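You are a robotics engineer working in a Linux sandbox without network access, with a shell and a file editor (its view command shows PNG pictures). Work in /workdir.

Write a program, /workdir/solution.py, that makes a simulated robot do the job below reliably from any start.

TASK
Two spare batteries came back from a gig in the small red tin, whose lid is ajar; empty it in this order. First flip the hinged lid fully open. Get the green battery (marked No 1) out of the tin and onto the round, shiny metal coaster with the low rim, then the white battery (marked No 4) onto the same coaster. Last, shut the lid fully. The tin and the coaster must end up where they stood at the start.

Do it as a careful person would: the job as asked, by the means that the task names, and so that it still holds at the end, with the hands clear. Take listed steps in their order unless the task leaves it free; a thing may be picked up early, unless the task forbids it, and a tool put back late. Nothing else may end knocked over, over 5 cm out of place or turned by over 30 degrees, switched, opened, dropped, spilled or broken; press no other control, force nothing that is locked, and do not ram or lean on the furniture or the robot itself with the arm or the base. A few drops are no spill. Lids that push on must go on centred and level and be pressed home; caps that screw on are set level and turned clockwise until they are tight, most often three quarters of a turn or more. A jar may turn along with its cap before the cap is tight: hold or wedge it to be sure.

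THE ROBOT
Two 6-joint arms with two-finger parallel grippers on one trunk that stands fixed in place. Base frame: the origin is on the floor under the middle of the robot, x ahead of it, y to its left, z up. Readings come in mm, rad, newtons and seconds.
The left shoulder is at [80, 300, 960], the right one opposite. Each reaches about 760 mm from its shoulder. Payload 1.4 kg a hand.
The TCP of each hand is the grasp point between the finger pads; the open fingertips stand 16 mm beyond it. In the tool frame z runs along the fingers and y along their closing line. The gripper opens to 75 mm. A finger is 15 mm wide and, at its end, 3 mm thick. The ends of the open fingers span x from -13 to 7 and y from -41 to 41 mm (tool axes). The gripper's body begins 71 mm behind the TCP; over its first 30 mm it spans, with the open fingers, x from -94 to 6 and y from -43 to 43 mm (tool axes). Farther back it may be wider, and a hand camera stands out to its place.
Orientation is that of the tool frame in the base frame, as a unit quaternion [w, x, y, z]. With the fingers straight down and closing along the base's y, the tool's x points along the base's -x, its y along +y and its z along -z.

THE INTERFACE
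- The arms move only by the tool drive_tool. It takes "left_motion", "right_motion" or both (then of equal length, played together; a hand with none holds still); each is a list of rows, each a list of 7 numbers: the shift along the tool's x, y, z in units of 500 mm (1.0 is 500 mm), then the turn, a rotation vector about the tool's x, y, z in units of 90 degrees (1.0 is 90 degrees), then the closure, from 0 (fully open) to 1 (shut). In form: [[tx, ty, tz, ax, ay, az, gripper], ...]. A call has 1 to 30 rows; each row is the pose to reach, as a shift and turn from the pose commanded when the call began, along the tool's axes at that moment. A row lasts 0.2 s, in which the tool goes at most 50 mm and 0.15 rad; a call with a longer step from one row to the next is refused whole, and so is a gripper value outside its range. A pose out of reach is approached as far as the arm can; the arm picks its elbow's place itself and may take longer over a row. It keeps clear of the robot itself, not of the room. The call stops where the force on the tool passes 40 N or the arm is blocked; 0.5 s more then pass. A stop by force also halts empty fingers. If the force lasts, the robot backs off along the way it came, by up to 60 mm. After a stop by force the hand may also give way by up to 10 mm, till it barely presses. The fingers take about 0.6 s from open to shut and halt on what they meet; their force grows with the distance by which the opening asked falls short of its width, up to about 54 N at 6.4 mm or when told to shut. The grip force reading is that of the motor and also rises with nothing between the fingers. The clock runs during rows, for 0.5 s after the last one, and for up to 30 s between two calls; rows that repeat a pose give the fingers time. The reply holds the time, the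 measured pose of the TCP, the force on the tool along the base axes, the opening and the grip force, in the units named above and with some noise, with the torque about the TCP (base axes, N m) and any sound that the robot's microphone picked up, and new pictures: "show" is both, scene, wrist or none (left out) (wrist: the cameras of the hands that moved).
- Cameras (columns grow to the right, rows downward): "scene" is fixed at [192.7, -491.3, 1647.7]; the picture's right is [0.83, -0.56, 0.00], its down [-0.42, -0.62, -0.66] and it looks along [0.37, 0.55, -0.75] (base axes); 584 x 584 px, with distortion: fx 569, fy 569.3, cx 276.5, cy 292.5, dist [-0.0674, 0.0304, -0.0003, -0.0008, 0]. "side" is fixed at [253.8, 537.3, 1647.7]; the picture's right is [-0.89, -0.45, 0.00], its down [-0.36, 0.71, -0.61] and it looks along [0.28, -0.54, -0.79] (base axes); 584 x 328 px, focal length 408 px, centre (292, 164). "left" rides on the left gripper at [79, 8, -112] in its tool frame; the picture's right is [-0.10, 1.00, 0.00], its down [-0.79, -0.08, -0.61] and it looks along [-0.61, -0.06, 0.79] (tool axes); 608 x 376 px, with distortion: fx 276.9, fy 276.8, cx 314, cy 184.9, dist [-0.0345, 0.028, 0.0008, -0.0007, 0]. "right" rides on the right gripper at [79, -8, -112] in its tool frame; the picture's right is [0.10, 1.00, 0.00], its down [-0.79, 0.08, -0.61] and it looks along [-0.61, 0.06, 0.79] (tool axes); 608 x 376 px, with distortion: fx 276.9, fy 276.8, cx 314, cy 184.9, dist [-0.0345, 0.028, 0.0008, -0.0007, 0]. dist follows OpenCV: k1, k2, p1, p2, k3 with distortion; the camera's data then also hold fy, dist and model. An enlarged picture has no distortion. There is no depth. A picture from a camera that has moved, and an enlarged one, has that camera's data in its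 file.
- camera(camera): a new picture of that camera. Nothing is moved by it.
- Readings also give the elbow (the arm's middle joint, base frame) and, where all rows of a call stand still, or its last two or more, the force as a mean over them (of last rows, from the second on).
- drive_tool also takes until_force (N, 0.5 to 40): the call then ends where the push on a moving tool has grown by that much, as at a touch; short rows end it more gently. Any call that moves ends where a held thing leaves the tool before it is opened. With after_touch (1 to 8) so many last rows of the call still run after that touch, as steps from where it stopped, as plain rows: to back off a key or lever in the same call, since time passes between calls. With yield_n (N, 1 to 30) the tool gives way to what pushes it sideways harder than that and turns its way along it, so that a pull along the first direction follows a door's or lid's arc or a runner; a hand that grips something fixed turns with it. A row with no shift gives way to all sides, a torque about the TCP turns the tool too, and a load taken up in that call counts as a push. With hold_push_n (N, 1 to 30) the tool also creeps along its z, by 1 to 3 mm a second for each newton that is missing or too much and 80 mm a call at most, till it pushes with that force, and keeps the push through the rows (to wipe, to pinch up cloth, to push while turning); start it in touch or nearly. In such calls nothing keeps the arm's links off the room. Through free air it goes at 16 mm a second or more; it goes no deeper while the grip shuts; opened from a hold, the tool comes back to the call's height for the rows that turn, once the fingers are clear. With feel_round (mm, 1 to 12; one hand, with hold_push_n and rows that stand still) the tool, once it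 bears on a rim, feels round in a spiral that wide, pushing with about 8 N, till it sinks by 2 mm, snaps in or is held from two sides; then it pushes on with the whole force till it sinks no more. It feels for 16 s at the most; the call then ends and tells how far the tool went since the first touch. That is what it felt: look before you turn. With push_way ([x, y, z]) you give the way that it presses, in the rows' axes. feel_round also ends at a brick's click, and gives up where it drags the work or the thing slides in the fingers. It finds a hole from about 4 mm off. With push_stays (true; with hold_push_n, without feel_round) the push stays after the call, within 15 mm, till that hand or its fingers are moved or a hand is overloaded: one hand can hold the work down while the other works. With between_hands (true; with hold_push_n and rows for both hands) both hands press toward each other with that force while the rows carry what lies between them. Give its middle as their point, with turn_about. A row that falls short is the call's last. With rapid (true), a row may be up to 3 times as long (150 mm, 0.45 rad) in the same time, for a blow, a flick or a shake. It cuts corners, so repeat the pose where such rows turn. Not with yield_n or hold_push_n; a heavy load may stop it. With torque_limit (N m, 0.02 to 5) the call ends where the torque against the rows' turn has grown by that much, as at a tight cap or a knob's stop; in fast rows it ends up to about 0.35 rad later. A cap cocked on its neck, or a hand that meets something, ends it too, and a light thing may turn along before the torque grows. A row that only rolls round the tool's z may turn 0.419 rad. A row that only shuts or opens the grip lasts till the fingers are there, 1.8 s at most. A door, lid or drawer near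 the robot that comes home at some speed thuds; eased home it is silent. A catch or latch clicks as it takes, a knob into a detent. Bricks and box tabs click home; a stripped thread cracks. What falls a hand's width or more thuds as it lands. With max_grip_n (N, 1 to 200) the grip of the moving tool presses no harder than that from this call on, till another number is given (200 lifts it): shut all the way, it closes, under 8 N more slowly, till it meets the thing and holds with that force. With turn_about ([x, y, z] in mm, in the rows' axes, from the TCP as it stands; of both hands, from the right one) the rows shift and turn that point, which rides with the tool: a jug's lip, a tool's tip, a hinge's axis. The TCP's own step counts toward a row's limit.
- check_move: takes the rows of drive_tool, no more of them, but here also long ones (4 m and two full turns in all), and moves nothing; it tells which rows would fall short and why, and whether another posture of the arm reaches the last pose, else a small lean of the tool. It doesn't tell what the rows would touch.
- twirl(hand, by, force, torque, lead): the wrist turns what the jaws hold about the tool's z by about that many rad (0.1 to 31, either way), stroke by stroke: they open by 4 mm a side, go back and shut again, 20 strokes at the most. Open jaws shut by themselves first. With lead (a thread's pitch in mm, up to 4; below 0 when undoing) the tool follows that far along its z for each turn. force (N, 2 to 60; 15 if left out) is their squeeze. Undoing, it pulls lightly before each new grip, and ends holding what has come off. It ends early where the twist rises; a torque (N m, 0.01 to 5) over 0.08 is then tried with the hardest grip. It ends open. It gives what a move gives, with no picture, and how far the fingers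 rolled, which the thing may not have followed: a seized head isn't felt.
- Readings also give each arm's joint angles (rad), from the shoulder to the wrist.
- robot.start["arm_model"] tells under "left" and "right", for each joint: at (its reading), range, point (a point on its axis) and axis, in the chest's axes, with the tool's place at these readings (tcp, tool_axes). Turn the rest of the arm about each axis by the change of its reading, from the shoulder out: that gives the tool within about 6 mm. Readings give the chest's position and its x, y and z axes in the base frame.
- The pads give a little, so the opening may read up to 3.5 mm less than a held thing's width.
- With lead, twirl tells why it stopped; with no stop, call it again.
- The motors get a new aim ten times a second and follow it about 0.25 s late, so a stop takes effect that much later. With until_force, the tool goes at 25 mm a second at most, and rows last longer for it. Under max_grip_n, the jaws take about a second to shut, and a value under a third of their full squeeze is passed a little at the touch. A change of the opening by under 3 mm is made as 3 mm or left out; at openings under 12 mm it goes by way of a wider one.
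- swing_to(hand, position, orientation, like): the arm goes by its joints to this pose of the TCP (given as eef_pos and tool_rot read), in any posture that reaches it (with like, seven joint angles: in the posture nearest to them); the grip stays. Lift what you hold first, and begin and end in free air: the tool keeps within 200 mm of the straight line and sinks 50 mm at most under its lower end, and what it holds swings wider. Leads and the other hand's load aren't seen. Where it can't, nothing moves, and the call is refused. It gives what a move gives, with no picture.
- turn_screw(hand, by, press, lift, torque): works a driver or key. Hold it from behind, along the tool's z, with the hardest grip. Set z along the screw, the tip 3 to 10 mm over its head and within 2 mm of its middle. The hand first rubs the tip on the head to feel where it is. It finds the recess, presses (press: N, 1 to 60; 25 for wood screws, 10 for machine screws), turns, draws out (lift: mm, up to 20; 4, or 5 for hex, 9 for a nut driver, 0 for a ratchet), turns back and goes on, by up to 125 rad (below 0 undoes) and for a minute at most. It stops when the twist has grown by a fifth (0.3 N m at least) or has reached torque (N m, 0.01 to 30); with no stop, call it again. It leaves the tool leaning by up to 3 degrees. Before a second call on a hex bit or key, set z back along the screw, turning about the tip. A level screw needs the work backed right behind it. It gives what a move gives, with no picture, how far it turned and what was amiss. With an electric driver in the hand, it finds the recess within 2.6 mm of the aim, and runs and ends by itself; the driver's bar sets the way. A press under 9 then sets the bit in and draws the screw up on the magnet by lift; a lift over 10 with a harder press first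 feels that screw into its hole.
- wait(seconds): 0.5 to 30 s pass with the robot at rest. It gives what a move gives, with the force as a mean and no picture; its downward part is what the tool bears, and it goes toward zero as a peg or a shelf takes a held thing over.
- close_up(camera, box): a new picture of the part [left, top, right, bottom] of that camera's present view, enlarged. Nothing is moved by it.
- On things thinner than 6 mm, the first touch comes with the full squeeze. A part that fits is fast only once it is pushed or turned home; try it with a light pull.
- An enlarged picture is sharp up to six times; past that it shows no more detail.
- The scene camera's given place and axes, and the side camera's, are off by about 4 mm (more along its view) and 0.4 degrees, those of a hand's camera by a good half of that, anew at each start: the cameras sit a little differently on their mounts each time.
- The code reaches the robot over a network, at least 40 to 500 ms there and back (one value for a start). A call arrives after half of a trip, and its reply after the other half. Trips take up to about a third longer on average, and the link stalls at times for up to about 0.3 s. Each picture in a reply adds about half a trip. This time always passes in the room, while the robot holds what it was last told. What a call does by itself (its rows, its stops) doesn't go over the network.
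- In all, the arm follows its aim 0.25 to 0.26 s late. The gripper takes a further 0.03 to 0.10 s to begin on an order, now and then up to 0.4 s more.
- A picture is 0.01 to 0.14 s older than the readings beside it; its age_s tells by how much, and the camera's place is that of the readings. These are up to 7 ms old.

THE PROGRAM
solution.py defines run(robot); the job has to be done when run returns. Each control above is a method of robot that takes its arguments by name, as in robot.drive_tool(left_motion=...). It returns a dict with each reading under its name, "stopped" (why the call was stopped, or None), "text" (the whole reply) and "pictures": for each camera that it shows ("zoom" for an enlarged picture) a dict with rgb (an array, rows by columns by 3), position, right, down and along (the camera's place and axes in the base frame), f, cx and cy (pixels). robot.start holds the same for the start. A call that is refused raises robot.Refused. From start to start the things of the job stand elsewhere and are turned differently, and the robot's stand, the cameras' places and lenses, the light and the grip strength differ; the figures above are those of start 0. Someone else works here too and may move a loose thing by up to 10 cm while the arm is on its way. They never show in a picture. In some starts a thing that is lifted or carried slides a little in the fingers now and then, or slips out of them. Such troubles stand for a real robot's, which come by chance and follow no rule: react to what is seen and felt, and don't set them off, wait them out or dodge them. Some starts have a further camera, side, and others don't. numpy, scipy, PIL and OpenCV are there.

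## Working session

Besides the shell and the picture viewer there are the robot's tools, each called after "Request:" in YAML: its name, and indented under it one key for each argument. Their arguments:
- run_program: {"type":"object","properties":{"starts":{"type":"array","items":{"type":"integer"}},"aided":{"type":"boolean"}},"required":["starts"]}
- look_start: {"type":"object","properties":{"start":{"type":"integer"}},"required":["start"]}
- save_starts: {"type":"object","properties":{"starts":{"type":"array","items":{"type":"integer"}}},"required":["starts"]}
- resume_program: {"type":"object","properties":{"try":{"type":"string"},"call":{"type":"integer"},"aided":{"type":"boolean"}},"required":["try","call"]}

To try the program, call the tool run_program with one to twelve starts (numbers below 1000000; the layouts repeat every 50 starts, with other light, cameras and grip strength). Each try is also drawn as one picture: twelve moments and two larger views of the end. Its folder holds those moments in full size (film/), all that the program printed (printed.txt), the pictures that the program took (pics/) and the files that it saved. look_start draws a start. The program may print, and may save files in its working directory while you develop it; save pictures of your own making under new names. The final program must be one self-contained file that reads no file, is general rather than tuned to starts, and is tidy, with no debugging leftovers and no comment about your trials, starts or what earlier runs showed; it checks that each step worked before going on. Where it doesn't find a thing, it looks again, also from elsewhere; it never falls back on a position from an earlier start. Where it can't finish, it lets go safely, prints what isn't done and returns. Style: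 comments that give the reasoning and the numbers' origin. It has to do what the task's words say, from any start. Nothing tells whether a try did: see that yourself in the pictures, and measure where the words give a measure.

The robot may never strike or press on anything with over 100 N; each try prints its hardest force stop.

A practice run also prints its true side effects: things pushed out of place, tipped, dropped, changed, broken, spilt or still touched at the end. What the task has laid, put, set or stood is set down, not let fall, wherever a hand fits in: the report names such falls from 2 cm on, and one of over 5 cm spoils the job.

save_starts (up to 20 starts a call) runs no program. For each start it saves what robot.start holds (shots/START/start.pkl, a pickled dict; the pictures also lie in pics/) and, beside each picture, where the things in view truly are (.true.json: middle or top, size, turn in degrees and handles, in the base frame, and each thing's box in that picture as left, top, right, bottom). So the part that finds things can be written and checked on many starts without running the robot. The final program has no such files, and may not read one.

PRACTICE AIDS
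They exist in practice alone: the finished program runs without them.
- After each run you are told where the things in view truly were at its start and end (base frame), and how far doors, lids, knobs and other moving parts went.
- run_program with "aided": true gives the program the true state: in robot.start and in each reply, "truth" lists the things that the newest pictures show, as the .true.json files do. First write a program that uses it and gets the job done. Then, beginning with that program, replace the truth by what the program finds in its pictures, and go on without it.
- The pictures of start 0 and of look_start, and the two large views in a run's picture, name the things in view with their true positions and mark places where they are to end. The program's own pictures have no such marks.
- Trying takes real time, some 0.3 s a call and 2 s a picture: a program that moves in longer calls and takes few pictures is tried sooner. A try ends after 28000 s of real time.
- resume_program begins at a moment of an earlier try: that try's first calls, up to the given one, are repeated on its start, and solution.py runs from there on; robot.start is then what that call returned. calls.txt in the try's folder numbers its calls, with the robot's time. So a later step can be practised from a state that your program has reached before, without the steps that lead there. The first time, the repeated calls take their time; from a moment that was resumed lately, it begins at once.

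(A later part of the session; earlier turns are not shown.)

Request:
run_program:
  starts: [0,1,3,13,14,31]
  aided: true

```text
start 0: the program ran to its end; ended at 460 s after 189 calls; force stops 0; side effects: none; picture: runs/021_start0/film.png
truly, at the start (base frame, mm): pick tin lid middle [621.0, 101.0, 971.0], turned to 29.6 degrees (shut 0.0, open 115.0); rechargeable battery middle [608.0, 110.0, 942.0], turned -90.0 degrees; metal coaster middle [734.0, -16.0, 937.0], turned 169.0 degrees; rechargeable battery middle [633.0, 90.0, 942.0], turned -90.0 degrees; clear key middle [620.0, 369.0, 946.0], slid to -0.0 (shut 0.0, open 2.0); keypad full stop key middle [620.0, 388.0, 946.0], slid to -0.0 (shut 0.0, open 2.0); keypad zero key middle [620.0, 416.0, 946.0], slid to -0.0 (shut 0.0, open 2.0); keypad enter key middle [640.0, 369.0, 947.0], slid to -0.0 (shut 0.0, open 2.0); keypad three key middle [640.0, 388.0, 947.0], slid to -0.0 (shut 0.0, open 2.0); keypad two key middle [640.0, 406.0, 947.0], slid to -0.0 (shut 0.0, open 2.0); right arrow key middle [620.0, 449.0, 946.0], slid to -0.0 (shut 0.0, open 2.0); keypad one key middle [640.0, 425.0, 947.0], slid to -0.0 (shut 0.0, open 2.0); keypad equals key middle [661.0, 369.0, 948.0], slid to -0.0 (shut 0.0, open 2.0); down arrow key middle [620.0, 468.0, 946.0], slid to -0.0 (shut 0.0, open 2.0); keypad six key middle [661.0, 388.0, 948.0], slid to -0.0 (shut 0.0, open 2.0); keypad five key middle [661.0, 406.0, 948.0], slid to -0.0 (shut 0.0, open 2.0)
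truly, at the end (base frame, mm): pick tin lid middle [617.0, 97.0, 954.0], turned to -0.0 degrees (shut 0.0, open 115.0); rechargeable battery middle [735.0, -34.0, 948.0], turned -41.0 degrees; metal coaster middle [734.0, -16.0, 937.0], turned 169.0 degrees; rechargeable battery middle [716.0, -15.0, 948.0], turned -44.0 degrees; clear key middle [620.0, 369.0, 946.0], slid to -0.0 (shut 0.0, open 2.0); keypad full stop key middle [620.0, 388.0, 946.0], slid to -0.0 (shut 0.0, open 2.0); keypad enter key middle [640.0, 369.0, 947.0], slid to -0.0 (shut 0.0, open 2.0); keypad zero key middle [620.0, 416.0, 946.0], slid to -0.0 (shut 0.0, open 2.0); keypad three key middle [640.0, 388.0, 947.0], slid to -0.0 (shut 0.0, open 2.0); keypad two key middle [640.0, 406.0, 947.0], slid to -0.0 (shut 0.0, open 2.0); keypad equals key middle [661.0, 369.0, 948.0], slid to -0.0 (shut 0.0, open 2.0); right arrow key middle [620.0, 449.0, 946.0], slid to -0.0 (shut 0.0, open 2.0); keypad one key middle [640.0, 425.0, 947.0], slid to -0.0 (shut 0.0, open 2.0); keypad six key middle [661.0, 388.0, 948.0], slid to -0.0 (shut 0.0, open 2.0); down arrow key middle [620.0, 468.0, 946.0], slid to -0.0 (shut 0.0, open 2.0); keypad five key middle [661.0, 406.0, 948.0], slid to -0.0 (shut 0.0, open 2.0)
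truly, parts that move: pick tin lid turns from 0 (shut) to 115 (open) degrees: 29.6 at the start, -0 to 113.9 on the way, -0 at the end; clear key slides from 0 (shut) to 2 (open) mm: -0 at the start, -0 to -0 on the way, -0 at the end; keypad full stop key slides from 0 (shut) to 2 (open) mm: -0 at the start, -0 to -0 on the way, -0 at the end; keypad zero key slides from 0 (shut) to 2 (open) mm: -0 at the start, -0 to -0 on the way, -0 at the end; keypad enter key slides from 0 (shut) to 2 (open) mm: -0 at the start, -0 to -0 on the way, -0 at the end; keypad three key slides from 0 (shut) to 2 (open) mm: -0 at the start, -0 to -0 on the way, -0 at the end; keypad two key slides from 0 (shut) to 2 (open) mm: -0 at the start, -0 to -0 on the way, -0 at the end; right arrow key slides from 0 (shut) to 2 (open) mm: -0 at the start, -0 to -0 on the way, -0 at the end
1039. ] miss [ 0.3 -0.8  1.1] w 75.0 t 386.8 F [4.1, 2.9, 0.9]
  [59] fit coaster right q 1.00 s 0.3 tin [624.7  99.9] yaw -40.2 lid 113.4 co [738.6 -17.3] desk 934.6 0.1s
  [60] green 0.49 coaster [732.  -42.3 949.6] yaw 52 true [735. -34. 948.] 0.3s
  [61] white 0.63 coaster [720.6 -17.  949.6] yaw 46 true [716. -15. 948.] 0.6s
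Done: lay the white battery on the coaster
    right to [ 427.  -298.3 1060. ] miss [ 0.2  0.7 -1.9] w 75.0 t 396.0 F [3.5, -0.2, 1.8]
    left to [ 572.9  115.6 1046.6] miss [-1.5 -1.1  2. ] w 75.0 t 401.9 F [-4.7, 2.8, -3.3]
  [62] fit tin left q 0.99 s 1.1 tin [625.1  99.7] yaw -40.2 lid 113.5 co [738.7 -17.3] desk 934.6 0.1s
    open 0.0 -> 0.0 t 409.0
    left to [ 616.1  204.  1016.9] miss [2.2 0.2 0.7] w 0.0 t 417.8 F [-0.3, -0.2, 1.1]
  [63] fit tin left q 0.98 s 1.6 tin [624.9  99.8] yaw -40.2 lid 113.5 co [738.6 -17.3] desk 934.6 0.1s
    left to [ 616.2  204.5 1014.4] miss [ 0.9 -0.1  2.5] w 0.0 t 420.2 F [-6.7, -1.4, -2.1]
    left to [ 616.2  204.5 1014.4] miss [0.7 0.1 2.2] w 0.0 t 421.9 F [-6.9, -0.7, -2.0]
    left to [644.1 171.6 989.1] miss [ 0.7 -0.1  1.1] w 0.0 t 425.8 F [-7.1, 0.2, -1.4]
    left to [594.8 113.6 971.8] miss [ 0.2 -0.7 -0.3] w 0.0 t 433.4 F [5.3, -0.3, 1.1]
TEXT heard: thud
    left to [593.2 111.8 958.3] miss [ 0.3 -0.1 -3.1] w 0.0 t 437.1 F [-1.7, 1.6, 1.7]
    left to [564.9 144.8 990.3] miss [0.5 0.7 1. ] w 0.0 t 441.8 F [6.0, -1.7, 0.8]
    left to [ 571.7  144.  1032.6] miss [-0.6 -0.9  1.1] w 74.6 t 446.2 F [-5.3, 0.8, -2.4]
  [64] fit tin left q 1.00 s 1.0 tin [623.   97.9] yaw -39.5 lid -0.4 co [738.6 -17.3] desk 934.6 0.1s
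Done: shut the lid
    left to [ 625.9   17.6 1033.2] miss [ 0.7  2.6 -0.2] w 74.6 t 449.8 F [-0.3, 0.3, 0.6]
  [65] fit coaster left q 1.00 s 0.8 tin [623.3  98. ] yaw -39.5 lid -0.4 co [738.3 -17.1] desk 934.6 0.1s
  [66] green 0.67 coaster [739.2 -34.9 949.6] yaw 47 true [735. -34. 948.] 0.3s
  [67] white 0.66 coaster [720.4 -16.7 949.6] yaw 48 true [716. -15. 948.] 0.5s
    left to [ 625.1   17.3 1034.1] miss [0.6 0.3 8.4] w 74.6 t 453.4 F [1.3, -1.6, 0.6]
  [68] fit coaster left q 0.97 s 0.9 tin [623.3  98. ] yaw -39.5 lid -0.4 co [738.3 -17.1] desk 934.6 0.1s
  [69] green 0.68 coaster [739.4 -35.5 949.6] yaw 44 true [735. -34. 948.] 0.3s
  [70] white 0.66 coaster [720.2 -16.5 949.6] yaw 46 true [716. -15. 948.] 0.5s
Done: see that both batteries still lie on the coaster
    left to [ 426.7  302.9 1060. ] miss [-0.2  1.2 -0.3] w 74.6 t 459.7 F [3.2, -0.8, 1.8]

start 1: the program ran to its end; ended at 248 s after 148 calls; force stops 0; side effects: none; picture: runs/021_start1/film.png
truly, at the start (base frame, mm): pick tin lid middle [621.0, 101.0, 971.0], turned to 29.6 degrees (shut 0.0, open 115.0); rechargeable battery middle [608.0, 110.0, 942.0], turned -90.0 degrees; metal coaster middle [777.0, -55.0, 937.0], turned -169.0 degrees; rechargeable battery middle [633.0, 90.0, 942.0], turned -90.0 degrees; clear key middle [620.0, 369.0, 946.0], slid to -0.0 (shut 0.0, open 2.0); keypad full stop key middle [620.0, 388.0, 946.0], slid to -0.0 (shut 0.0, open 2.0); keypad zero key middle [620.0, 416.0, 946.0], slid to -0.0 (shut 0.0, open 2.0); keypad enter key middle [640.0, 369.0, 947.0], slid to -0.0 (shut 0.0, open 2.0); keypad three key middle [640.0, 388.0, 947.0], slid to -0.0 (shut 0.0, open 2.0); keypad two key middle [640.0, 406.0, 947.0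], slid to -0.0 (shut 0.0, open 2.0); right arrow key middle [620.0, 449.0, 946.0], slid to -0.0 (shut 0.0, open 2.0); keypad equals key middle [661.0, 369.0, 948.0], slid to -0.0 (shut 0.0, open 2.0); keypad one key middle [640.0, 425.0, 947.0], slid to -0.0 (shut 0.0, open 2.0); down arrow key middle [620.0, 468.0, 946.0], slid to -0.0 (shut 0.0, open 2.0); keypad six key middle [661.0, 388.0, 948.0], slid to -0.0 (shut 0.0, open 2.0); mouse pad middle [685.0, -301.0, 934.0], turned -90.0 degrees
truly, at the end (base frame, mm): pick tin lid middle [650.0, 135.0, 987.0], turned to 113.4 degrees (shut 0.0, open 115.0); rechargeable battery middle [771.0, -105.0, 940.0], turned -87.0 degrees; metal coaster middle [777.0, -55.0, 937.0], turned -169.0 degrees; rechargeable battery middle [633.0, 88.0, 942.0], turned -87.0 degrees; clear key middle [620.0, 369.0, 946.0], slid to -0.0 (shut 0.0, open 2.0); keypad full stop key middle [620.0, 388.0, 946.0], slid to -0.0 (shut 0.0, open 2.0); keypad enter key middle [640.0, 369.0, 947.0], slid to -0.0 (shut 0.0, open 2.0); keypad zero key middle [620.0, 416.0, 946.0], slid to -0.0 (shut 0.0, open 2.0); keypad three key middle [640.0, 388.0, 947.0], slid to -0.0 (shut 0.0, open 2.0); keypad two key middle [640.0, 406.0, 947.0], slid to -0.0 (shut 0.0, open 2.0); right arrow key middle [620.0, 449.0, 946.0], slid to -0.0 (shut 0.0, open 2.0); keypad equals key middle [661.0, 369.0, 948.0], slid to -0.0 (shut 0.0, open 2.0); keypad one key middle [640.0, 425.0, 947.0], slid to -0.0 (shut 0.0, open 2.0); keypad six key middle [661.0, 388.0, 948.0], slid to -0.0 (shut 0.0, open 2.0); down arrow key middle [620.0, 468.0, 946.0], slid to -0.0 (shut 0.0, open 2.0); mouse pad middle [685.0, -301.0, 934.0], turned -90.0 degrees
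truly, parts that move: pick tin lid turns from 0 (shut) to 115 (open) degrees: 29.6 at the start, 29.6 to 113.4 on the way, 113.4 at the end; clear key slides from 0 (shut) to 2 (open) mm: -0 at the start, -0 to -0 on the way, -0 at the end; keypad full stop key slides from 0 (shut) to 2 (open) mm: -0 at the start, -0 to -0 on the way, -0 at the end; keypad zero key slides from 0 (shut) to 2 (open) mm: -0 at the start, -0 to -0 on the way, -0 at the end; keypad enter key slides from 0 (shut) to 2 (open) mm: -0 at the start, -0 to -0 on the way, -0 at the end; keypad three key slides from 0 (shut) to 2 (open) mm: -0 at the start, -0 to -0 on the way, -0 at the end; keypad two key slides from 0 (shut) to 2 (open) mm: -0 at the start, -0 to -0 on the way, -0 at the end; right arrow key slides from 0 (shut) to 2 (open) mm: -0 at the start, -0 to -0 on the way, -0 at the end
0 t 225.7 F [-0.9, -1.0, 1.1]
  [54] fit tin right q 0.00 s 0.0 tin [627.7 100.5] yaw -40.0 lid 113.0 co [784.6 -56. ] desk 933.8 0.0s
  [55] fit coaster right q 1.00 s 1.1 tin [627.7 100.4] yaw -40.0 lid 113.0 co [784.5 -56. ] desk 933.8 0.1s
  [56] green 0.75 mat [ 778.4 -106.6  940.8] yaw -1 true [ 771. -105.  940.] 0.3s
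NO PLAN
Trying again: the green battery or the coaster is out of reach
    right to [ 594.9 -117.6 1069.5] miss [2.7 0.  1.5] w 75.0 t 229.8 F [4.7, 0.9, 2.3]
  [57] fit tin right q 0.00 s 0.0 tin [627.7 100.4] yaw -40.0 lid 113.0 co [784.5 -56. ] desk 933.8 0.0s
  [58] fit coaster right q 0.97 s 0.9 tin [627.7 100.4] yaw -40.0 lid 113.0 co [784.5 -56. ] desk 933.8 0.1s
  [59] green 0.74 mat [ 778.2 -106.4  940.8] yaw 3 true [ 771. -105.  940.] 0.3s
NO PLAN
Trying again: the green battery or the coaster is out of reach
    right to [ 562.6 -180.  1127.9] miss [0.3 1.7 0.2] w 75.0 t 233.9 F [-0.1, -0.2, -2.3]
  [60] fit tin right q 0.00 s 0.0 tin [627.7 100.4] yaw -40.0 lid 113.0 co [784.5 -56. ] desk 933.8 0.0s
  [61] fit coaster right q 0.99 s 0.8 tin [627.7 100.4] yaw -40.0 lid 113.0 co [784.6 -56. ] desk 933.8 0.1s
  [62] green 0.77 mat [ 778.5 -106.1  940.8] yaw 2 true [ 771. -105.  940.] 0.3s
NO PLAN
Trying again: the green battery or the coaster is out of reach
    right to [ 598.1 -183.3 1052.9] miss [ 1.6 -0.5  0. ] w 75.0 t 238.0 F [-0.2, 0.1, 1.7]
  [63] fit tin right q 0.00 s 0.0 tin [627.7 100.4] yaw -40.0 lid 113.0 co [784.6 -56. ] desk 933.8 0.0s
  [64] fit coaster right q 0.90 s 0.6 tin [627.7 100.4] yaw -40.0 lid 113.0 co [784.6 -56. ] desk 933.7 0.2s
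  [65] green 0.71 mat [ 779.  -105.7  940.7] yaw 2 true [ 771. -105.  940.] 0.2s
NO PLAN
Trying again: the green battery or the coaster is out of reach
    right to [ 652.7 -128.8 1028.8] miss [-0.9  1.   0.6] w 75.0 t 242.9 F [-6.8, -2.3, -2.9]
  [66] fit tin right q 0.00 s 0.0 tin [627.7 100.4] yaw -40.0 lid 113.0 co [784.6 -56. ] desk 933.7 0.0s
  [67] fit coaster right q 0.94 s 1.3 tin [627.7 100.4] yaw -40.0 lid 113.0 co [784.6 -56. ] desk 933.7 0.0s
  [68] green 0.65 mat [ 778.9 -106.3  940.7] yaw 3 true [ 771. -105.  940.] 0.2s
NO PLAN
Trying again: the green battery or the coaster is out of reach
Stopped, as it went wrong too often. Not done: lay the green battery on the coaster; lay the white battery on the coaster; shut the lid; see that both batteries still lie on the coaster
    right to [ 427.7 -298.1 1060. ] miss [1.1 0.5 1. ] w 75.0 t 247.9 F [3.8, 0.5, 1.9]

start 3: the program ran to its end; ended at 407 s after 203 calls; force stops 0; side effects: none; picture: runs/021_start3/film.png
truly, at the start (base frame, mm): pick tin lid middle [621.0, 1.0, 971.0], turned to 29.6 degrees (shut 0.0, open 115.0); rechargeable battery middle [608.0, 10.0, 942.0], turned -90.0 degrees; metal coaster middle [745.0, -70.0, 937.0], turned 71.0 degrees; rechargeable battery middle [633.0, -10.0, 942.0], turned -90.0 degrees; keypad full stop key middle [620.0, 288.0, 946.0], slid to -0.0 (shut 0.0, open 2.0); keypad zero key middle [620.0, 316.0, 946.0], slid to -0.0 (shut 0.0, open 2.0); clear key middle [620.0, 269.0, 946.0], slid to -0.0 (shut 0.0, open 2.0); right arrow key middle [620.0, 349.0, 946.0], slid to -0.0 (shut 0.0, open 2.0); down arrow key middle [620.0, 368.0, 946.0], slid to -0.0 (shut 0.0, open 2.0); left arrow key middle [620.0, 386.0,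 946.0], slid to -0.0 (shut 0.0, open 2.0); keypad two key middle [640.0, 306.0, 947.0], slid to -0.0 (shut 0.0, open 2.0); keypad three key middle [640.0, 288.0, 947.0], slid to -0.0 (shut 0.0, open 2.0); keypad one key middle [640.0, 325.0, 947.0], slid to -0.0 (shut 0.0, open 2.0); keypad enter key middle [640.0, 269.0, 947.0], slid to -0.0 (shut 0.0, open 2.0); right control key middle [620.0, 416.0, 946.0], slid to -0.0 (shut 0.0, open 2.0); up arrow key middle [640.0, 368.0, 947.0], slid to -0.0 (shut 0.0, open 2.0)
truly, at the end (base frame, mm): pick tin lid middle [616.0, -4.0, 954.0], turned to -0.0 degrees (shut 0.0, open 115.0); rechargeable battery middle [745.0, -88.0, 948.0], turned 133.0 degrees; metal coaster middle [745.0, -70.0, 937.0], turned 71.0 degrees; rechargeable battery middle [725.0, -67.0, 948.0], turned -39.0 degrees; keypad full stop key middle [620.0, 288.0, 946.0], slid to -0.0 (shut 0.0, open 2.0); keypad zero key middle [620.0, 316.0, 946.0], slid to -0.0 (shut 0.0, open 2.0); clear key middle [620.0, 269.0, 946.0], slid to -0.0 (shut 0.0, open 2.0); right arrow key middle [620.0, 349.0, 946.0], slid to -0.0 (shut 0.0, open 2.0); down arrow key middle [620.0, 368.0, 946.0], slid to -0.0 (shut 0.0, open 2.0); left arrow key middle [620.0, 386.0, 946.0], slid to -0.0 (shut 0.0, open 2.0); keypad two key middle [640.0, 306.0, 947.0], slid to -0.0 (shut 0.0, open 2.0); keypad three key middle [640.0, 288.0, 947.0], slid to -0.0 (shut 0.0, open 2.0); keypad one key middle [640.0, 325.0, 947.0], slid to -0.0 (shut 0.0, open 2.0); keypad enter key middle [640.0, 269.0, 947.0], slid to -0.0 (shut 0.0, open 2.0); up arrow key middle [640.0, 368.0, 947.0], slid to -0.0 (shut 0.0, open 2.0); right control key middle [620.0, 416.0, 946.0], slid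 to -0.0 (shut 0.0, open 2.0)
truly, parts that move: pick tin lid turns from 0 (shut) to 115 (open) degrees: 29.6 at the start, -0 to 115 on the way, -0 at the end; keypad full stop key slides from 0 (shut) to 2 (open) mm: -0 at the start, -0 to -0 on the way, -0 at the end; keypad zero key slides from 0 (shut) to 2 (open) mm: -0 at the start, -0 to -0 on the way, -0 at the end; clear key slides from 0 (shut) to 2 (open) mm: -0 at the start, -0 to -0 on the way, -0 at the end; right arrow key slides from 0 (shut) to 2 (open) mm: -0 at the start, -0 to -0 on the way, -0 at the end; down arrow key slides from 0 (shut) to 2 (open) mm: -0 at the start, -0 to -0 on the way, -0 at the end; left arrow key slides from 0 (shut) to 2 (open) mm: -0 at the start, -0 to -0 on the way, -0 at the end; keypad two key slides from 0 (shut) to 2 (open) mm: -0 at the start, -0 to -0 on the way, -0 at the end
s 0.5 tin [625.4   2.1] yaw -40.3 lid 114.5 co [751.2 -66.4] desk 932.4 0.1s
  [68] white 0.17 mat [599.4 -20.5 939.4] yaw 113 true [725. -67. 948.] 0.2s
  [69] white 0.63 coaster [732.5 -63.3 947.4] yaw 49 true [725. -67. 948.] 3.2s
Done: lay the white battery on the coaster
    right to [ 424.3 -299.4 1060. ] miss [ 0.4 -0.4  0.3] w 75.1 t 349.7 F [3.0, 0.5, 0.7]
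    left to [ 560.3   36.5 1028.7] miss [ 0.6 -0.6  3.1] w 74.8 t 356.0 F [-3.9, 3.6, -1.7]
  [70] fit tin left q 0.99 s 0.9 tin [626.    2.1] yaw -40.3 lid 114.6 co [751.5 -66.5] desk 932.4 0.1s
    open 0.0 -> 0.0 t 361.9
    left to [ 595.1  116.6 1026. ] miss [0.8 0.3 2.7] w 0.0 t 369.0 F [3.6, -1.8, 1.2]
  [71] fit tin left q 0.99 s 1.1 tin [626.2   2.1] yaw -40.5 lid 114.6 co [751.7 -66.6] desk 932.4 0.1s
    left to [ 596.3  117.2 1025.5] miss [1.7 0.7 1.4] w 0.0 t 370.6 F [-2.8, -0.7, -2.3]
    left to [ 596.3  117.2 1025.5] miss [ 0.4 -0.1 -1.9] w 0.0 t 371.9 F [-3.4, 0.6, -0.4]
    left to [ 628.2   88.3 1000.1] miss [-0.1 -1.1  1.4] w 0.0 t 375.7 F [-5.9, 1.9, -0.8]
    left to [ 628.2   88.3 1000.1] miss [-0.8 -0.5 -0.8] w 0.0 t 377.0 F [-7.2, 1.9, -0.8]
    left to [573.9  24.3 976.3] miss [ 0.3 -1.4  1.6] w 0.0 t 383.9 F [4.5, -1.3, 0.8]
TEXT heard: thud
    left to [572.1  22.2 961.5] miss [-0.1 -1.9 -2.7] w 0.0 t 387.5 F [2.3, 0.4, 2.1]
    left to [540.1  52.9 993.2] miss [-0.7  1.2 -0.2] w 0.0 t 391.9 F [4.7, -1.5, 0.9]
    left to [ 564.7   39.1 1034. ] miss [-1.  -0.9  1.1] w 75.1 t 396.4 F [-5.4, 2.5, -2.9]
  [72] fit tin left q 1.00 s 1.3 tin [625.   -0.3] yaw -39.0 lid -0.1 co [751.6 -66.6] desk 932.4 0.1s
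Done: shut the lid
    left to [ 586.   -19.8 1076.8] miss [ 0.6 -1.1  2.6] w 75.1 t 398.8 F [-3.6, 2.7, -2.4]
  [73] fit coaster left q 0.93 s 0.8 tin [625.1   0.2] yaw -39.0 lid -0.2 co [751.8 -66.9] desk 932.4 0.1s
  [74] green 0.70 coaster [752.3 -85.9 947.4] yaw 38 true [745. -88. 948.] 0.3s
  [75] white 0.75 coaster [732.1 -64.6 947.4] yaw 53 true [725. -67. 948.] 0.5s
    left to [ 585.9  -21.1 1077.5] miss [-1.2 -0.6  1.9] w 75.1 t 401.6 F [-3.0, 2.8, -0.9]
  [76] fit coaster left q 0.94 s 0.3 tin [625.1   0.2] yaw -38.9 lid -0.1 co [751.8 -67. ] desk 932.4 0.0s
  [77] green 0.72 coaster [752.2 -86.  947.4] yaw 38 true [745. -88. 948.] 0.3s
  [78] white 0.74 coaster [732.2 -64.7 947.4] yaw 53 true [725. -67. 948.] 0.4s
Done: see that both batteries still lie on the coaster
    left to [ 424.1  299.7 1060. ] miss [-0.2  0.  -1.3] w 75.1 t 407.1 F [2.0, -0.3, 1.3]

start 13: the program ran to its end; ended at 349 s after 167 calls; force stops 0; side effects: none; picture: runs/021_start13/film.png
truly, at the start (base frame, mm): pick tin lid middle [571.0, 101.0, 971.0], turned to 29.6 degrees (shut 0.0, open 115.0); rechargeable battery middle [558.0, 110.0, 942.0], turned -90.0 degrees; metal coaster middle [703.0, 39.0, 937.0], turned -129.0 degrees; rechargeable battery middle [583.0, 90.0, 942.0], turned -90.0 degrees; clear key middle [570.0, 369.0, 946.0], slid to -0.0 (shut 0.0, open 2.0); keypad full stop key middle [570.0, 388.0, 946.0], slid to -0.0 (shut 0.0, open 2.0); keypad zero key middle [570.0, 416.0, 946.0], slid to -0.0 (shut 0.0, open 2.0); keypad enter key middle [590.0, 369.0, 947.0], slid to -0.0 (shut 0.0, open 2.0); keypad three key middle [590.0, 388.0, 947.0], slid to -0.0 (shut 0.0, open 2.0); right arrow key middle [570.0, 449.0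, 946.0], slid to -0.0 (shut 0.0, open 2.0); keypad two key middle [590.0, 406.0, 947.0], slid to -0.0 (shut 0.0, open 2.0); keypad one key middle [590.0, 425.0, 947.0], slid to -0.0 (shut 0.0, open 2.0); down arrow key middle [570.0, 468.0, 946.0], slid to -0.0 (shut 0.0, open 2.0); keypad equals key middle [611.0, 369.0, 948.0], slid to -0.0 (shut 0.0, open 2.0); keypad six key middle [611.0, 388.0, 948.0], slid to -0.0 (shut 0.0, open 2.0); keypad five key middle [611.0, 406.0, 948.0], slid to -0.0 (shut 0.0, open 2.0)
truly, at the end (base frame, mm): pick tin lid middle [567.0, 97.0, 954.0], turned to -0.0 degrees (shut 0.0, open 115.0); rechargeable battery middle [692.0, 25.0, 948.0], turned -91.0 degrees; metal coaster middle [705.0, 39.0, 937.0], turned -129.0 degrees; rechargeable battery middle [694.0, 52.0, 948.0], turned -96.0 degrees; clear key middle [570.0, 369.0, 946.0], slid to -0.0 (shut 0.0, open 2.0); keypad full stop key middle [570.0, 388.0, 946.0], slid to -0.0 (shut 0.0, open 2.0); keypad zero key middle [570.0, 416.0, 946.0], slid to -0.0 (shut 0.0, open 2.0); keypad enter key middle [590.0, 369.0, 947.0], slid to -0.0 (shut 0.0, open 2.0); keypad three key middle [590.0, 388.0, 947.0], slid to -0.0 (shut 0.0, open 2.0); keypad two key middle [590.0, 406.0, 947.0], slid to -0.0 (shut 0.0, open 2.0); right arrow key middle [570.0, 449.0, 946.0], slid to -0.0 (shut 0.0, open 2.0); keypad one key middle [590.0, 425.0, 947.0], slid to -0.0 (shut 0.0, open 2.0); keypad equals key middle [611.0, 369.0, 948.0], slid to -0.0 (shut 0.0, open 2.0); down arrow key middle [570.0, 468.0, 946.0], slid to -0.0 (shut 0.0, open 2.0); keypad six key middle [611.0, 388.0, 948.0], slid to -0.0 (shut 0.0, open 2.0); keypad five key middle [611.0, 406.0, 948.0], slid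 to -0.0 (shut 0.0, open 2.0)
truly, parts that move: pick tin lid turns from 0 (shut) to 115 (open) degrees: 29.6 at the start, -0 to 115 on the way, -0 at the end; clear key slides from 0 (shut) to 2 (open) mm: -0 at the start, -0 to -0 on the way, -0 at the end; keypad full stop key slides from 0 (shut) to 2 (open) mm: -0 at the start, -0 to -0 on the way, -0 at the end; keypad zero key slides from 0 (shut) to 2 (open) mm: -0 at the start, -0 to -0 on the way, -0 at the end; keypad enter key slides from 0 (shut) to 2 (open) mm: -0 at the start, -0 to -0 on the way, -0 at the end; keypad three key slides from 0 (shut) to 2 (open) mm: -0 at the start, -0 to -0 on the way, -0 at the end; right arrow key slides from 0 (shut) to 2 (open) mm: -0 at the start, -0 to -0 on the way, -0 at the end; keypad two key slides from 0 (shut) to 2 (open) mm: -0 at the start, -0 to -0 on the way, -0 at the end
 [567.2 101.2] yaw -39.8 lid 114.8 co [701.7  42.4] desk 932.4 0.1s
  [57] green 0.58 coaster [689.9  27.8 947.4] yaw -1 true [692.  25. 948.] 0.2s
  [58] white 0.83 coaster [691.4  54.8 947.4] yaw -6 true [694.  52. 948.] 0.3s
Done: lay the white battery on the coaster
    left to [ 523.1  120.1 1053.7] miss [ 0.5  0.6 -0.5] w 74.4 t 301.5 F [5.3, -1.7, 1.4]
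  [59] fit tin left q 0.95 s 1.8 tin [567.5 101.4] yaw -39.7 lid 114.9 co [701.3  41.5] desk 932.3 0.1s
    open 0.0 -> 0.0 t 308.1
    left to [ 572.9  213.7 1026.7] miss [ 1.4 -1.5 -0.8] w 0.0 t 312.5 F [-4.1, -0.8, 0.1]
  [60] fit tin left q 0.99 s 1.3 tin [567.3 101.4] yaw -39.7 lid 114.8 co [701.3  41.5] desk 932.3 0.1s
    left to [ 572.   212.2 1026.1] miss [-0.  -0.4  1.6] w 0.0 t 314.2 F [1.9, 0.9, 2.1]
  [61] fit tin left q 0.95 s 1.1 tin [567.3 101.4] yaw -39.6 lid 114.9 co [701.3  41.4] desk 932.3 0.1s
    left to [ 571.5  210.6 1026.1] miss [-1.  -0.6  0.4] w 0.0 t 315.9 F [2.2, 0.8, 1.0]
    left to [ 588.5  170.7 1001.7] miss [ 2.1 -0.7  0.9] w 0.0 t 319.1 F [-2.9, 0.4, 1.2]
    left to [ 588.5  170.7 1001.7] miss [-0.4  0.4  2.1] w 0.0 t 320.5 F [-5.0, -0.3, -0.4]
    left to [542.8 116.1 981.9] miss [ 0.6 -1.3  1.5] w 0.0 t 327.4 F [4.3, 0.6, 0.1]
TEXT heard: thud
    left to [541.3 114.3 968.6] miss [ 0.3 -0.4 -3. ] w 0.0 t 330.2 F [2.2, 2.3, 1.1]
    left to [ 523.9  154.5 1000. ] miss [0.6 0.7 1.2] w 0.0 t 334.0 F [4.3, 0.5, -0.2]
    left to [ 532.3  134.5 1052.2] miss [-0.7  0.4  0.7] w 75.0 t 338.4 F [-4.6, 1.1, -2.7]
  [62] fit tin left q 1.00 s 0.9 tin [566.2 100.9] yaw -37.4 lid -0.2 co [701.3  41.4] desk 932.3 0.1s
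Done: shut the lid
    left to [ 608.5   60.5 1063.2] miss [2.3 1.3 1.5] w 75.0 t 341.1 F [-6.5, 2.7, -3.6]
  [63] fit coaster left q 1.00 s 0.7 tin [565.8 100.7] yaw -37.3 lid -0.2 co [701.4  41.4] desk 932.2 0.1s
  [64] green 0.61 coaster [689.2  26.8 947.2] yaw -1 true [692.  25. 948.] 0.3s
  [65] white 0.82 coaster [691.5  53.9 947.2] yaw -6 true [694.  52. 948.] 0.4s
    left to [ 609.3   60.6 1063.8] miss [0.1 0.3 1.2] w 75.0 t 343.8 F [-1.9, 0.5, -0.2]
  [66] fit coaster left q 1.00 s 1.0 tin [565.8 100.7] yaw -37.3 lid -0.2 co [701.5  41.4] desk 932.2 0.1s
  [67] green 0.58 coaster [689.3  27.2 947.2] yaw 0 true [692.  25. 948.] 0.3s
  [68] white 0.84 coaster [691.4  53.7 947.2] yaw -6 true [694.  52. 948.] 0.3s
Done: see that both batteries still lie on the coaster
    left to [ 336.3  301.8 1060. ] miss [ 1.7 -2.  -0.3] w 75.0 t 349.1 F [1.3, -0.7, 0.7]

start 14: the program ran to its end; ended at 280 s after 112 calls; force stops 0; side effects: none; picture: runs/021_start14/film.png
truly, at the start (base frame, mm): pick tin lid middle [471.0, 101.0, 971.0], turned to 29.6 degrees (shut 0.0, open 115.0); rechargeable battery middle [458.0, 110.0, 942.0], turned -90.0 degrees; metal coaster middle [448.0, -48.0, 937.0], turned -169.0 degrees; rechargeable battery middle [483.0, 90.0, 942.0], turned -90.0 degrees; clear key middle [470.0, 369.0, 946.0], slid to -0.0 (shut 0.0, open 2.0); keypad full stop key middle [470.0, 388.0, 946.0], slid to -0.0 (shut 0.0, open 2.0); desk down key middle [332.0, -572.0, 887.0], slid to -0.0 (shut 0.0, open 2.0); keypad enter key middle [490.0, 369.0, 947.0], slid to -0.0 (shut 0.0, open 2.0); keypad zero key middle [470.0, 416.0, 946.0], slid to -0.0 (shut 0.0, open 2.0); keypad three key middle [490.0, 388.0, 947.0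], slid to -0.0 (shut 0.0, open 2.0); sit key middle [332.0, -598.0, 887.0], slid to -0.0 (shut 0.0, open 2.0); keypad two key middle [490.0, 406.0, 947.0], slid to -0.0 (shut 0.0, open 2.0); keypad equals key middle [511.0, 369.0, 948.0], slid to -0.0 (shut 0.0, open 2.0); keypad six key middle [511.0, 388.0, 948.0], slid to -0.0 (shut 0.0, open 2.0); right arrow key middle [470.0, 449.0, 946.0], slid to -0.0 (shut 0.0, open 2.0); keypad one key middle [490.0, 425.0, 947.0], slid to -0.0 (shut 0.0, open 2.0)
truly, at the end (base frame, mm): pick tin lid middle [467.0, 97.0, 954.0], turned to -0.0 degrees (shut 0.0, open 115.0); rechargeable battery middle [460.0, -44.0, 948.0], turned -149.0 degrees; metal coaster middle [449.0, -48.0, 937.0], turned -169.0 degrees; rechargeable battery middle [432.0, -56.0, 948.0], turned -149.0 degrees; clear key middle [470.0, 369.0, 946.0], slid to -0.0 (shut 0.0, open 2.0); keypad full stop key middle [470.0, 388.0, 946.0], slid to -0.0 (shut 0.0, open 2.0); keypad enter key middle [490.0, 369.0, 947.0], slid to -0.0 (shut 0.0, open 2.0); desk up key middle [332.0, -546.0, 887.0], slid to -0.0 (shut 0.0, open 2.0); keypad three key middle [490.0, 388.0, 947.0], slid to -0.0 (shut 0.0, open 2.0); keypad zero key middle [470.0, 416.0, 946.0], slid to -0.0 (shut 0.0, open 2.0); keypad equals key middle [511.0, 369.0, 948.0], slid to -0.0 (shut 0.0, open 2.0); keypad two key middle [490.0, 406.0, 947.0], slid to -0.0 (shut 0.0, open 2.0); desk down key middle [332.0, -572.0, 887.0], slid to -0.0 (shut 0.0, open 2.0); keypad six key middle [511.0, 388.0, 948.0], slid to -0.0 (shut 0.0, open 2.0); keypad one key middle [490.0, 425.0, 947.0], slid to -0.0 (shut 0.0, open 2.0); right arrow key middle [470.0, 449.0, 946.0], slid to -0.0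 (shut 0.0, open 2.0)
truly, parts that move: pick tin lid turns from 0 (shut) to 115 (open) degrees: 29.6 at the start, -0 to 115 on the way, -0 at the end; clear key slides from 0 (shut) to 2 (open) mm: -0 at the start, -0 to -0 on the way, -0 at the end; keypad full stop key slides from 0 (shut) to 2 (open) mm: -0 at the start, -0 to -0 on the way, -0 at the end; desk down key slides from 0 (shut) to 2 (open) mm: -0 at the start, -0 to -0 on the way, -0 at the end; keypad enter key slides from 0 (shut) to 2 (open) mm: -0 at the start, -0 to -0 on the way, -0 at the end; keypad zero key slides from 0 (shut) to 2 (open) mm: -0 at the start, -0 to -0 on the way, -0 at the end; keypad three key slides from 0 (shut) to 2 (open) mm: -0 at the start, -0 to -0 on the way, -0 at the end; sit key slides from 0 (shut) to 2 (open) mm: -0 at the start, -0 to -0 on the way, -0 at the end
 left q 1.00 s 1.1 tin [462.8 103.4] yaw -39.1 lid 114.9 co [442. -47.] desk 934.0 0.1s
  [39] green 0.68 coaster [452.6 -43.3 949. ] yaw -58 true [460. -44. 948.] 0.3s
  [40] white 0.86 coaster [425.4 -55.4 949. ] yaw -58 true [432. -56. 948.] 0.5s
    left to [ 390.   -46.3 1044.8] miss [-0.2  0.4 -0.3] w 75.0 t 220.1 F [1.6, -1.7, 1.4]
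  [41] fit coaster left q 1.00 s 0.2 tin [462.8 103.4] yaw -39.1 lid 114.9 co [442. -47.] desk 934.0 0.1s
  [42] green 0.68 coaster [452.6 -43.3 949. ] yaw -58 true [460. -44. 948.] 0.3s
  [43] white 0.85 coaster [425.5 -55.3 949. ] yaw -58 true [432. -56. 948.] 0.5s
Done: lay the white battery on the coaster
    left to [ 438.6   75.9 1030.1] miss [ 1.8 -1.   1.1] w 75.0 t 226.6 F [-1.2, 0.6, -1.9]
  [44] fit tin left q 0.96 s 0.6 tin [462.6 103.4] yaw -39.2 lid 114.9 co [442.  -46.9] desk 934.0 0.1s
    open 0.0 -> 0.0 t 234.6
    left to [ 487.1  201.4 1028.3] miss [ 0.5 -0.4  0.9] w 0.0 t 242.3 F [-1.7, -1.7, 1.3]
  [45] fit tin left q 0.94 s 1.0 tin [462.3 103.3] yaw -39.1 lid 115.0 co [441.9 -46.9] desk 934.0 0.1s
    left to [ 499.7  158.2 1004.1] miss [ 0.8 -0.8  0.5] w 0.0 t 247.2 F [0.3, 0.8, 2.1]
    left to [454.1 102.3 987.1] miss [ 0.1 -0.8 -1.7] w 0.0 t 254.2 F [4.2, 0.1, 1.5]
    left to [452.6 100.5 973.9] miss [ 0.4 -0.4 -2.5] w 0.0 t 257.5 F [0.6, 1.7, 2.0]
    left to [ 439.2  143.6 1003. ] miss [0.5 0.1 0.4] w 0.0 t 262.2 F [0.2, -0.4, -2.7]
    left to [ 466.6  122.3 1028.9] miss [ 0.2 -0.8  0.7] w 74.4 t 266.9 F [-4.8, 1.7, -2.6]
  [46] fit tin left q 0.99 s 1.0 tin [460.7 101.3] yaw -38.7 lid -0.4 co [441.9 -46.9] desk 934.0 0.1s
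Done: shut the lid
    left to [ 423.4  -13.7 1043.9] miss [-0.8  1.   0.1] w 74.4 t 270.6 F [-0.2, 0.9, 0.7]
  [47] fit coaster left q 1.00 s 0.1 tin [460.6 101.2] yaw -38.7 lid -0.4 co [441.9 -46.9] desk 934.0 0.1s
  [48] green 0.76 coaster [452.3 -43.2 949. ] yaw -61 true [460. -44. 948.] 0.3s
  [49] white 0.85 coaster [425.3 -55.4 949. ] yaw -60 true [432. -56. 948.] 0.5s
    left to [ 423.6  -13.6 1043.8] miss [-0.   0.6  1.8] w 74.4 t 274.2 F [2.0, -1.6, 1.6]
  [50] fit coaster left q 0.99 s 0.9 tin [460.7 101.1] yaw -38.7 lid -0.4 co [441.9 -46.9] desk 934.0 0.1s
  [51] green 0.75 coaster [452.4 -43.2 949. ] yaw -60 true [460. -44. 948.] 0.3s
  [52] white 0.84 coaster [425.6 -55.5 949. ] yaw -60 true [432. -56. 948.] 0.6s
Done: see that both batteries still lie on the coaster
    left to [ 344.4  299.7 1060. ] miss [ 0.7 -0.3 -2.7] w 74.4 t 280.0 F [2.7, -1.6, 2.7]

start 31: the program ran to its end; ended at 217 s after 106 calls; force stops 0; side effects: none; picture: runs/021_start31/film.png
truly, at the start (base frame, mm): pick tin lid middle [471.0, 151.0, 971.0], turned to 29.6 degrees (shut 0.0, open 115.0); rechargeable battery middle [458.0, 160.0, 942.0], turned -90.0 degrees; metal coaster middle [469.0, -3.0, 937.0], turned -163.0 degrees; rechargeable battery middle [483.0, 140.0, 942.0], turned -90.0 degrees; desk up key middle [332.0, -496.0, 887.0], slid to -0.0 (shut 0.0, open 2.0); desk down key middle [332.0, -522.0, 887.0], slid to -0.0 (shut 0.0, open 2.0); sit key middle [332.0, -548.0, 887.0], slid to -0.0 (shut 0.0, open 2.0); stand key middle [332.0, -574.0, 887.0], slid to -0.0 (shut 0.0, open 2.0); pick tin middle [470.0, 150.0, 943.0], turned -40.0 degrees; keypad zero key middle [470.0, 466.0, 946.0], slid to -0.0 (shut 0.0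, open 2.0); right arrow key middle [470.0, 499.0, 946.0], slid to -0.0 (shut 0.0, open 2.0); desk mat middle [532.0, 163.0, 931.0], turned -90.0 degrees; down arrow key middle [470.0, 518.0, 946.0], slid to -0.0 (shut 0.0, open 2.0); up arrow key middle [490.0, 518.0, 947.0], slid to -0.0 (shut 0.0, open 2.0); left arrow key middle [470.0, 536.0, 946.0], slid to -0.0 (shut 0.0, open 2.0); right control key middle [470.0, 566.0, 946.0], slid to -0.0 (shut 0.0, open 2.0)
truly, at the end (base frame, mm): pick tin lid middle [468.0, 147.0, 954.0], turned to -0.0 degrees (shut 0.0, open 115.0); rechargeable battery middle [475.0, 6.0, 948.0], turned -127.0 degrees; metal coaster middle [469.0, -3.0, 937.0], turned -163.0 degrees; rechargeable battery middle [456.0, -18.0, 948.0], turned -127.0 degrees; desk up key middle [332.0, -496.0, 887.0], slid to -0.0 (shut 0.0, open 2.0); desk down key middle [332.0, -522.0, 887.0], slid to -0.0 (shut 0.0, open 2.0); sit key middle [332.0, -548.0, 887.0], slid to -0.0 (shut 0.0, open 2.0); stand key middle [332.0, -574.0, 887.0], slid to -0.0 (shut 0.0, open 2.0); clear key middle [470.0, 419.0, 946.0], slid to -0.0 (shut 0.0, open 2.0); keypad full stop key middle [470.0, 438.0, 946.0], slid to -0.0 (shut 0.0, open 2.0); keypad enter key middle [490.0, 419.0, 947.0], slid to -0.0 (shut 0.0, open 2.0); pick tin middle [470.0, 150.0, 943.0], turned -40.0 degrees; keypad three key middle [490.0, 438.0, 947.0], slid to -0.0 (shut 0.0, open 2.0); keypad equals key middle [511.0, 419.0, 948.0], slid to -0.0 (shut 0.0, open 2.0); keypad zero key middle [470.0, 466.0, 946.0], slid to -0.0 (shut 0.0, open 2.0); keypad two key middle [490.0, 456.0, 947.0], slid to -0.0 (shut 0.0, open 2.0)
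truly, parts that move: pick tin lid turns from 0 (shut) to 115 (open) degrees: 29.6 at the start, -0 to 113.7 on the way, -0 at the end; desk up key slides from 0 (shut) to 2 (open) mm: -0 at the start, -0 to -0 on the way, -0 at the end; desk down key slides from 0 (shut) to 2 (open) mm: -0 at the start, -0 to -0 on the way, -0 at the end; sit key slides from 0 (shut) to 2 (open) mm: -0 at the start, -0 to -0 on the way, -0 at the end; stand key slides from 0 (shut) to 2 (open) mm: -0 at the start, -0 to -0 on the way, -0 at the end; keypad zero key slides from 0 (shut) to 2 (open) mm: -0 at the start, -0 to -0 on the way, -0 at the end; right arrow key slides from 0 (shut) to 2 (open) mm: -0 at the start, -0 to -0 on the way, -0 at the end; down arrow key slides from 0 (shut) to 2 (open) mm: -0 at the start, -0 to -0 on the way, -0 at the end
68.7 151.8] yaw -39.4 lid 114.1 co [467.4  -3.5] desk 933.7 0.1s
  [43] green 0.80 coaster [472.9   5.8 948.7] yaw -37 true [475.   6. 948.] 0.3s
  [44] white 0.83 coaster [453.3 -18.2 948.7] yaw -35 true [456. -18. 948.] 0.5s
    left to [ 437.5   -9.9 1013.6] miss [ 0.1 -1.2  0.2] w 74.7 t 162.2 F [-2.0, 0.4, -1.8]
  [45] fit coaster left q 1.00 s 0.8 tin [468.7 151.8] yaw -39.4 lid 114.1 co [467.5  -3.4] desk 933.7 0.1s
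  [46] green 0.79 coaster [472.9   5.7 948.7] yaw -35 true [475.   6. 948.] 0.3s
  [47] white 0.83 coaster [453.8 -18.4 948.7] yaw -39 true [456. -18. 948.] 0.5s
Done: lay the white battery on the coaster
    left to [ 441.7  140.5 1028.6] miss [ 0.7 -1.3 -0.4] w 74.7 t 167.7 F [4.0, -2.2, 2.3]
  [48] fit tin left q 0.98 s 0.7 tin [468.9 151.2] yaw -39.4 lid 114.2 co [467.6  -3.4] desk 933.7 0.1s
    open 0.0 -> 0.0 t 174.8
    left to [ 491.2  245.  1041.1] miss [ 0.3 -0.4  0. ] w 0.0 t 180.1 F [-2.7, -1.2, -1.2]
  [49] fit tin left q 0.98 s 0.9 tin [468.7 151.2] yaw -39.1 lid 114.2 co [467.5  -3.2] desk 933.6 0.1s
    left to [ 506.6  208.9 1009.3] miss [ 0.4 -0.6  1.2] w 0.0 t 184.3 F [0.7, 0.8, 2.1]
    left to [455.1 144.9 985.5] miss [ 0.9 -0.4  0.8] w 0.0 t 191.4 F [4.0, 0.2, 1.1]
TEXT heard: thud
    left to [453.4 142.8 971.9] miss [-1.   0.1 -3. ] w 0.0 t 194.2 F [2.2, 0.9, 1.9]
    left to [ 438.5  178.8 1009.7] miss [-0.5 -0.1  0.8] w 0.0 t 198.4 F [-0.3, -0.3, -3.0]
    left to [ 441.2  139.2 1027.5] miss [-1.   0.9  1.8] w 75.0 t 203.6 F [-4.6, 2.2, -2.6]
  [50] fit tin left q 0.98 s 0.5 tin [468.7 149.9] yaw -39.5 lid 0.2 co [467.5  -3.1] desk 933.6 0.1s
Done: shut the lid
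    left to [ 437.3   -9.6 1012.5] miss [ 1.1 -1.4  2.3] w 75.0 t 206.7 F [-3.7, 3.7, -2.0]
  [51] fit coaster left q 1.00 s 0.6 tin [468.7 150. ] yaw -39.5 lid 0.0 co [467.5  -3.2] desk 933.6 0.1s
  [52] green 0.80 coaster [472.9   5.9 948.6] yaw -37 true [475.   6. 948.] 0.3s
  [53] white 0.84 coaster [453.8 -17.4 948.6] yaw -33 true [456. -18. 948.] 0.5s
    left to [ 437.4   -9.8 1013.4] miss [-0.2 -0.2  3.5] w 75.0 t 209.5 F [-3.9, 3.0, -2.4]
  [54] fit coaster left q 1.00 s 0.5 tin [468.7 150. ] yaw -39.5 lid 0.0 co [467.5  -3.2] desk 933.6 0.1s
  [55] green 0.79 coaster [472.8   6.3 948.6] yaw -36 true [475.   6. 948.] 0.3s
  [56] white 0.83 coaster [454.  -18.  948.6] yaw -39 true [456. -18. 948.] 0.5s
Done: see that both batteries still lie on the coaster
    left to [ 336.3  302.4 1060. ] miss [ 0.3  0.1 -1.5] w 75.0 t 217.4 F [1.4, -0.5, 0.9]
```

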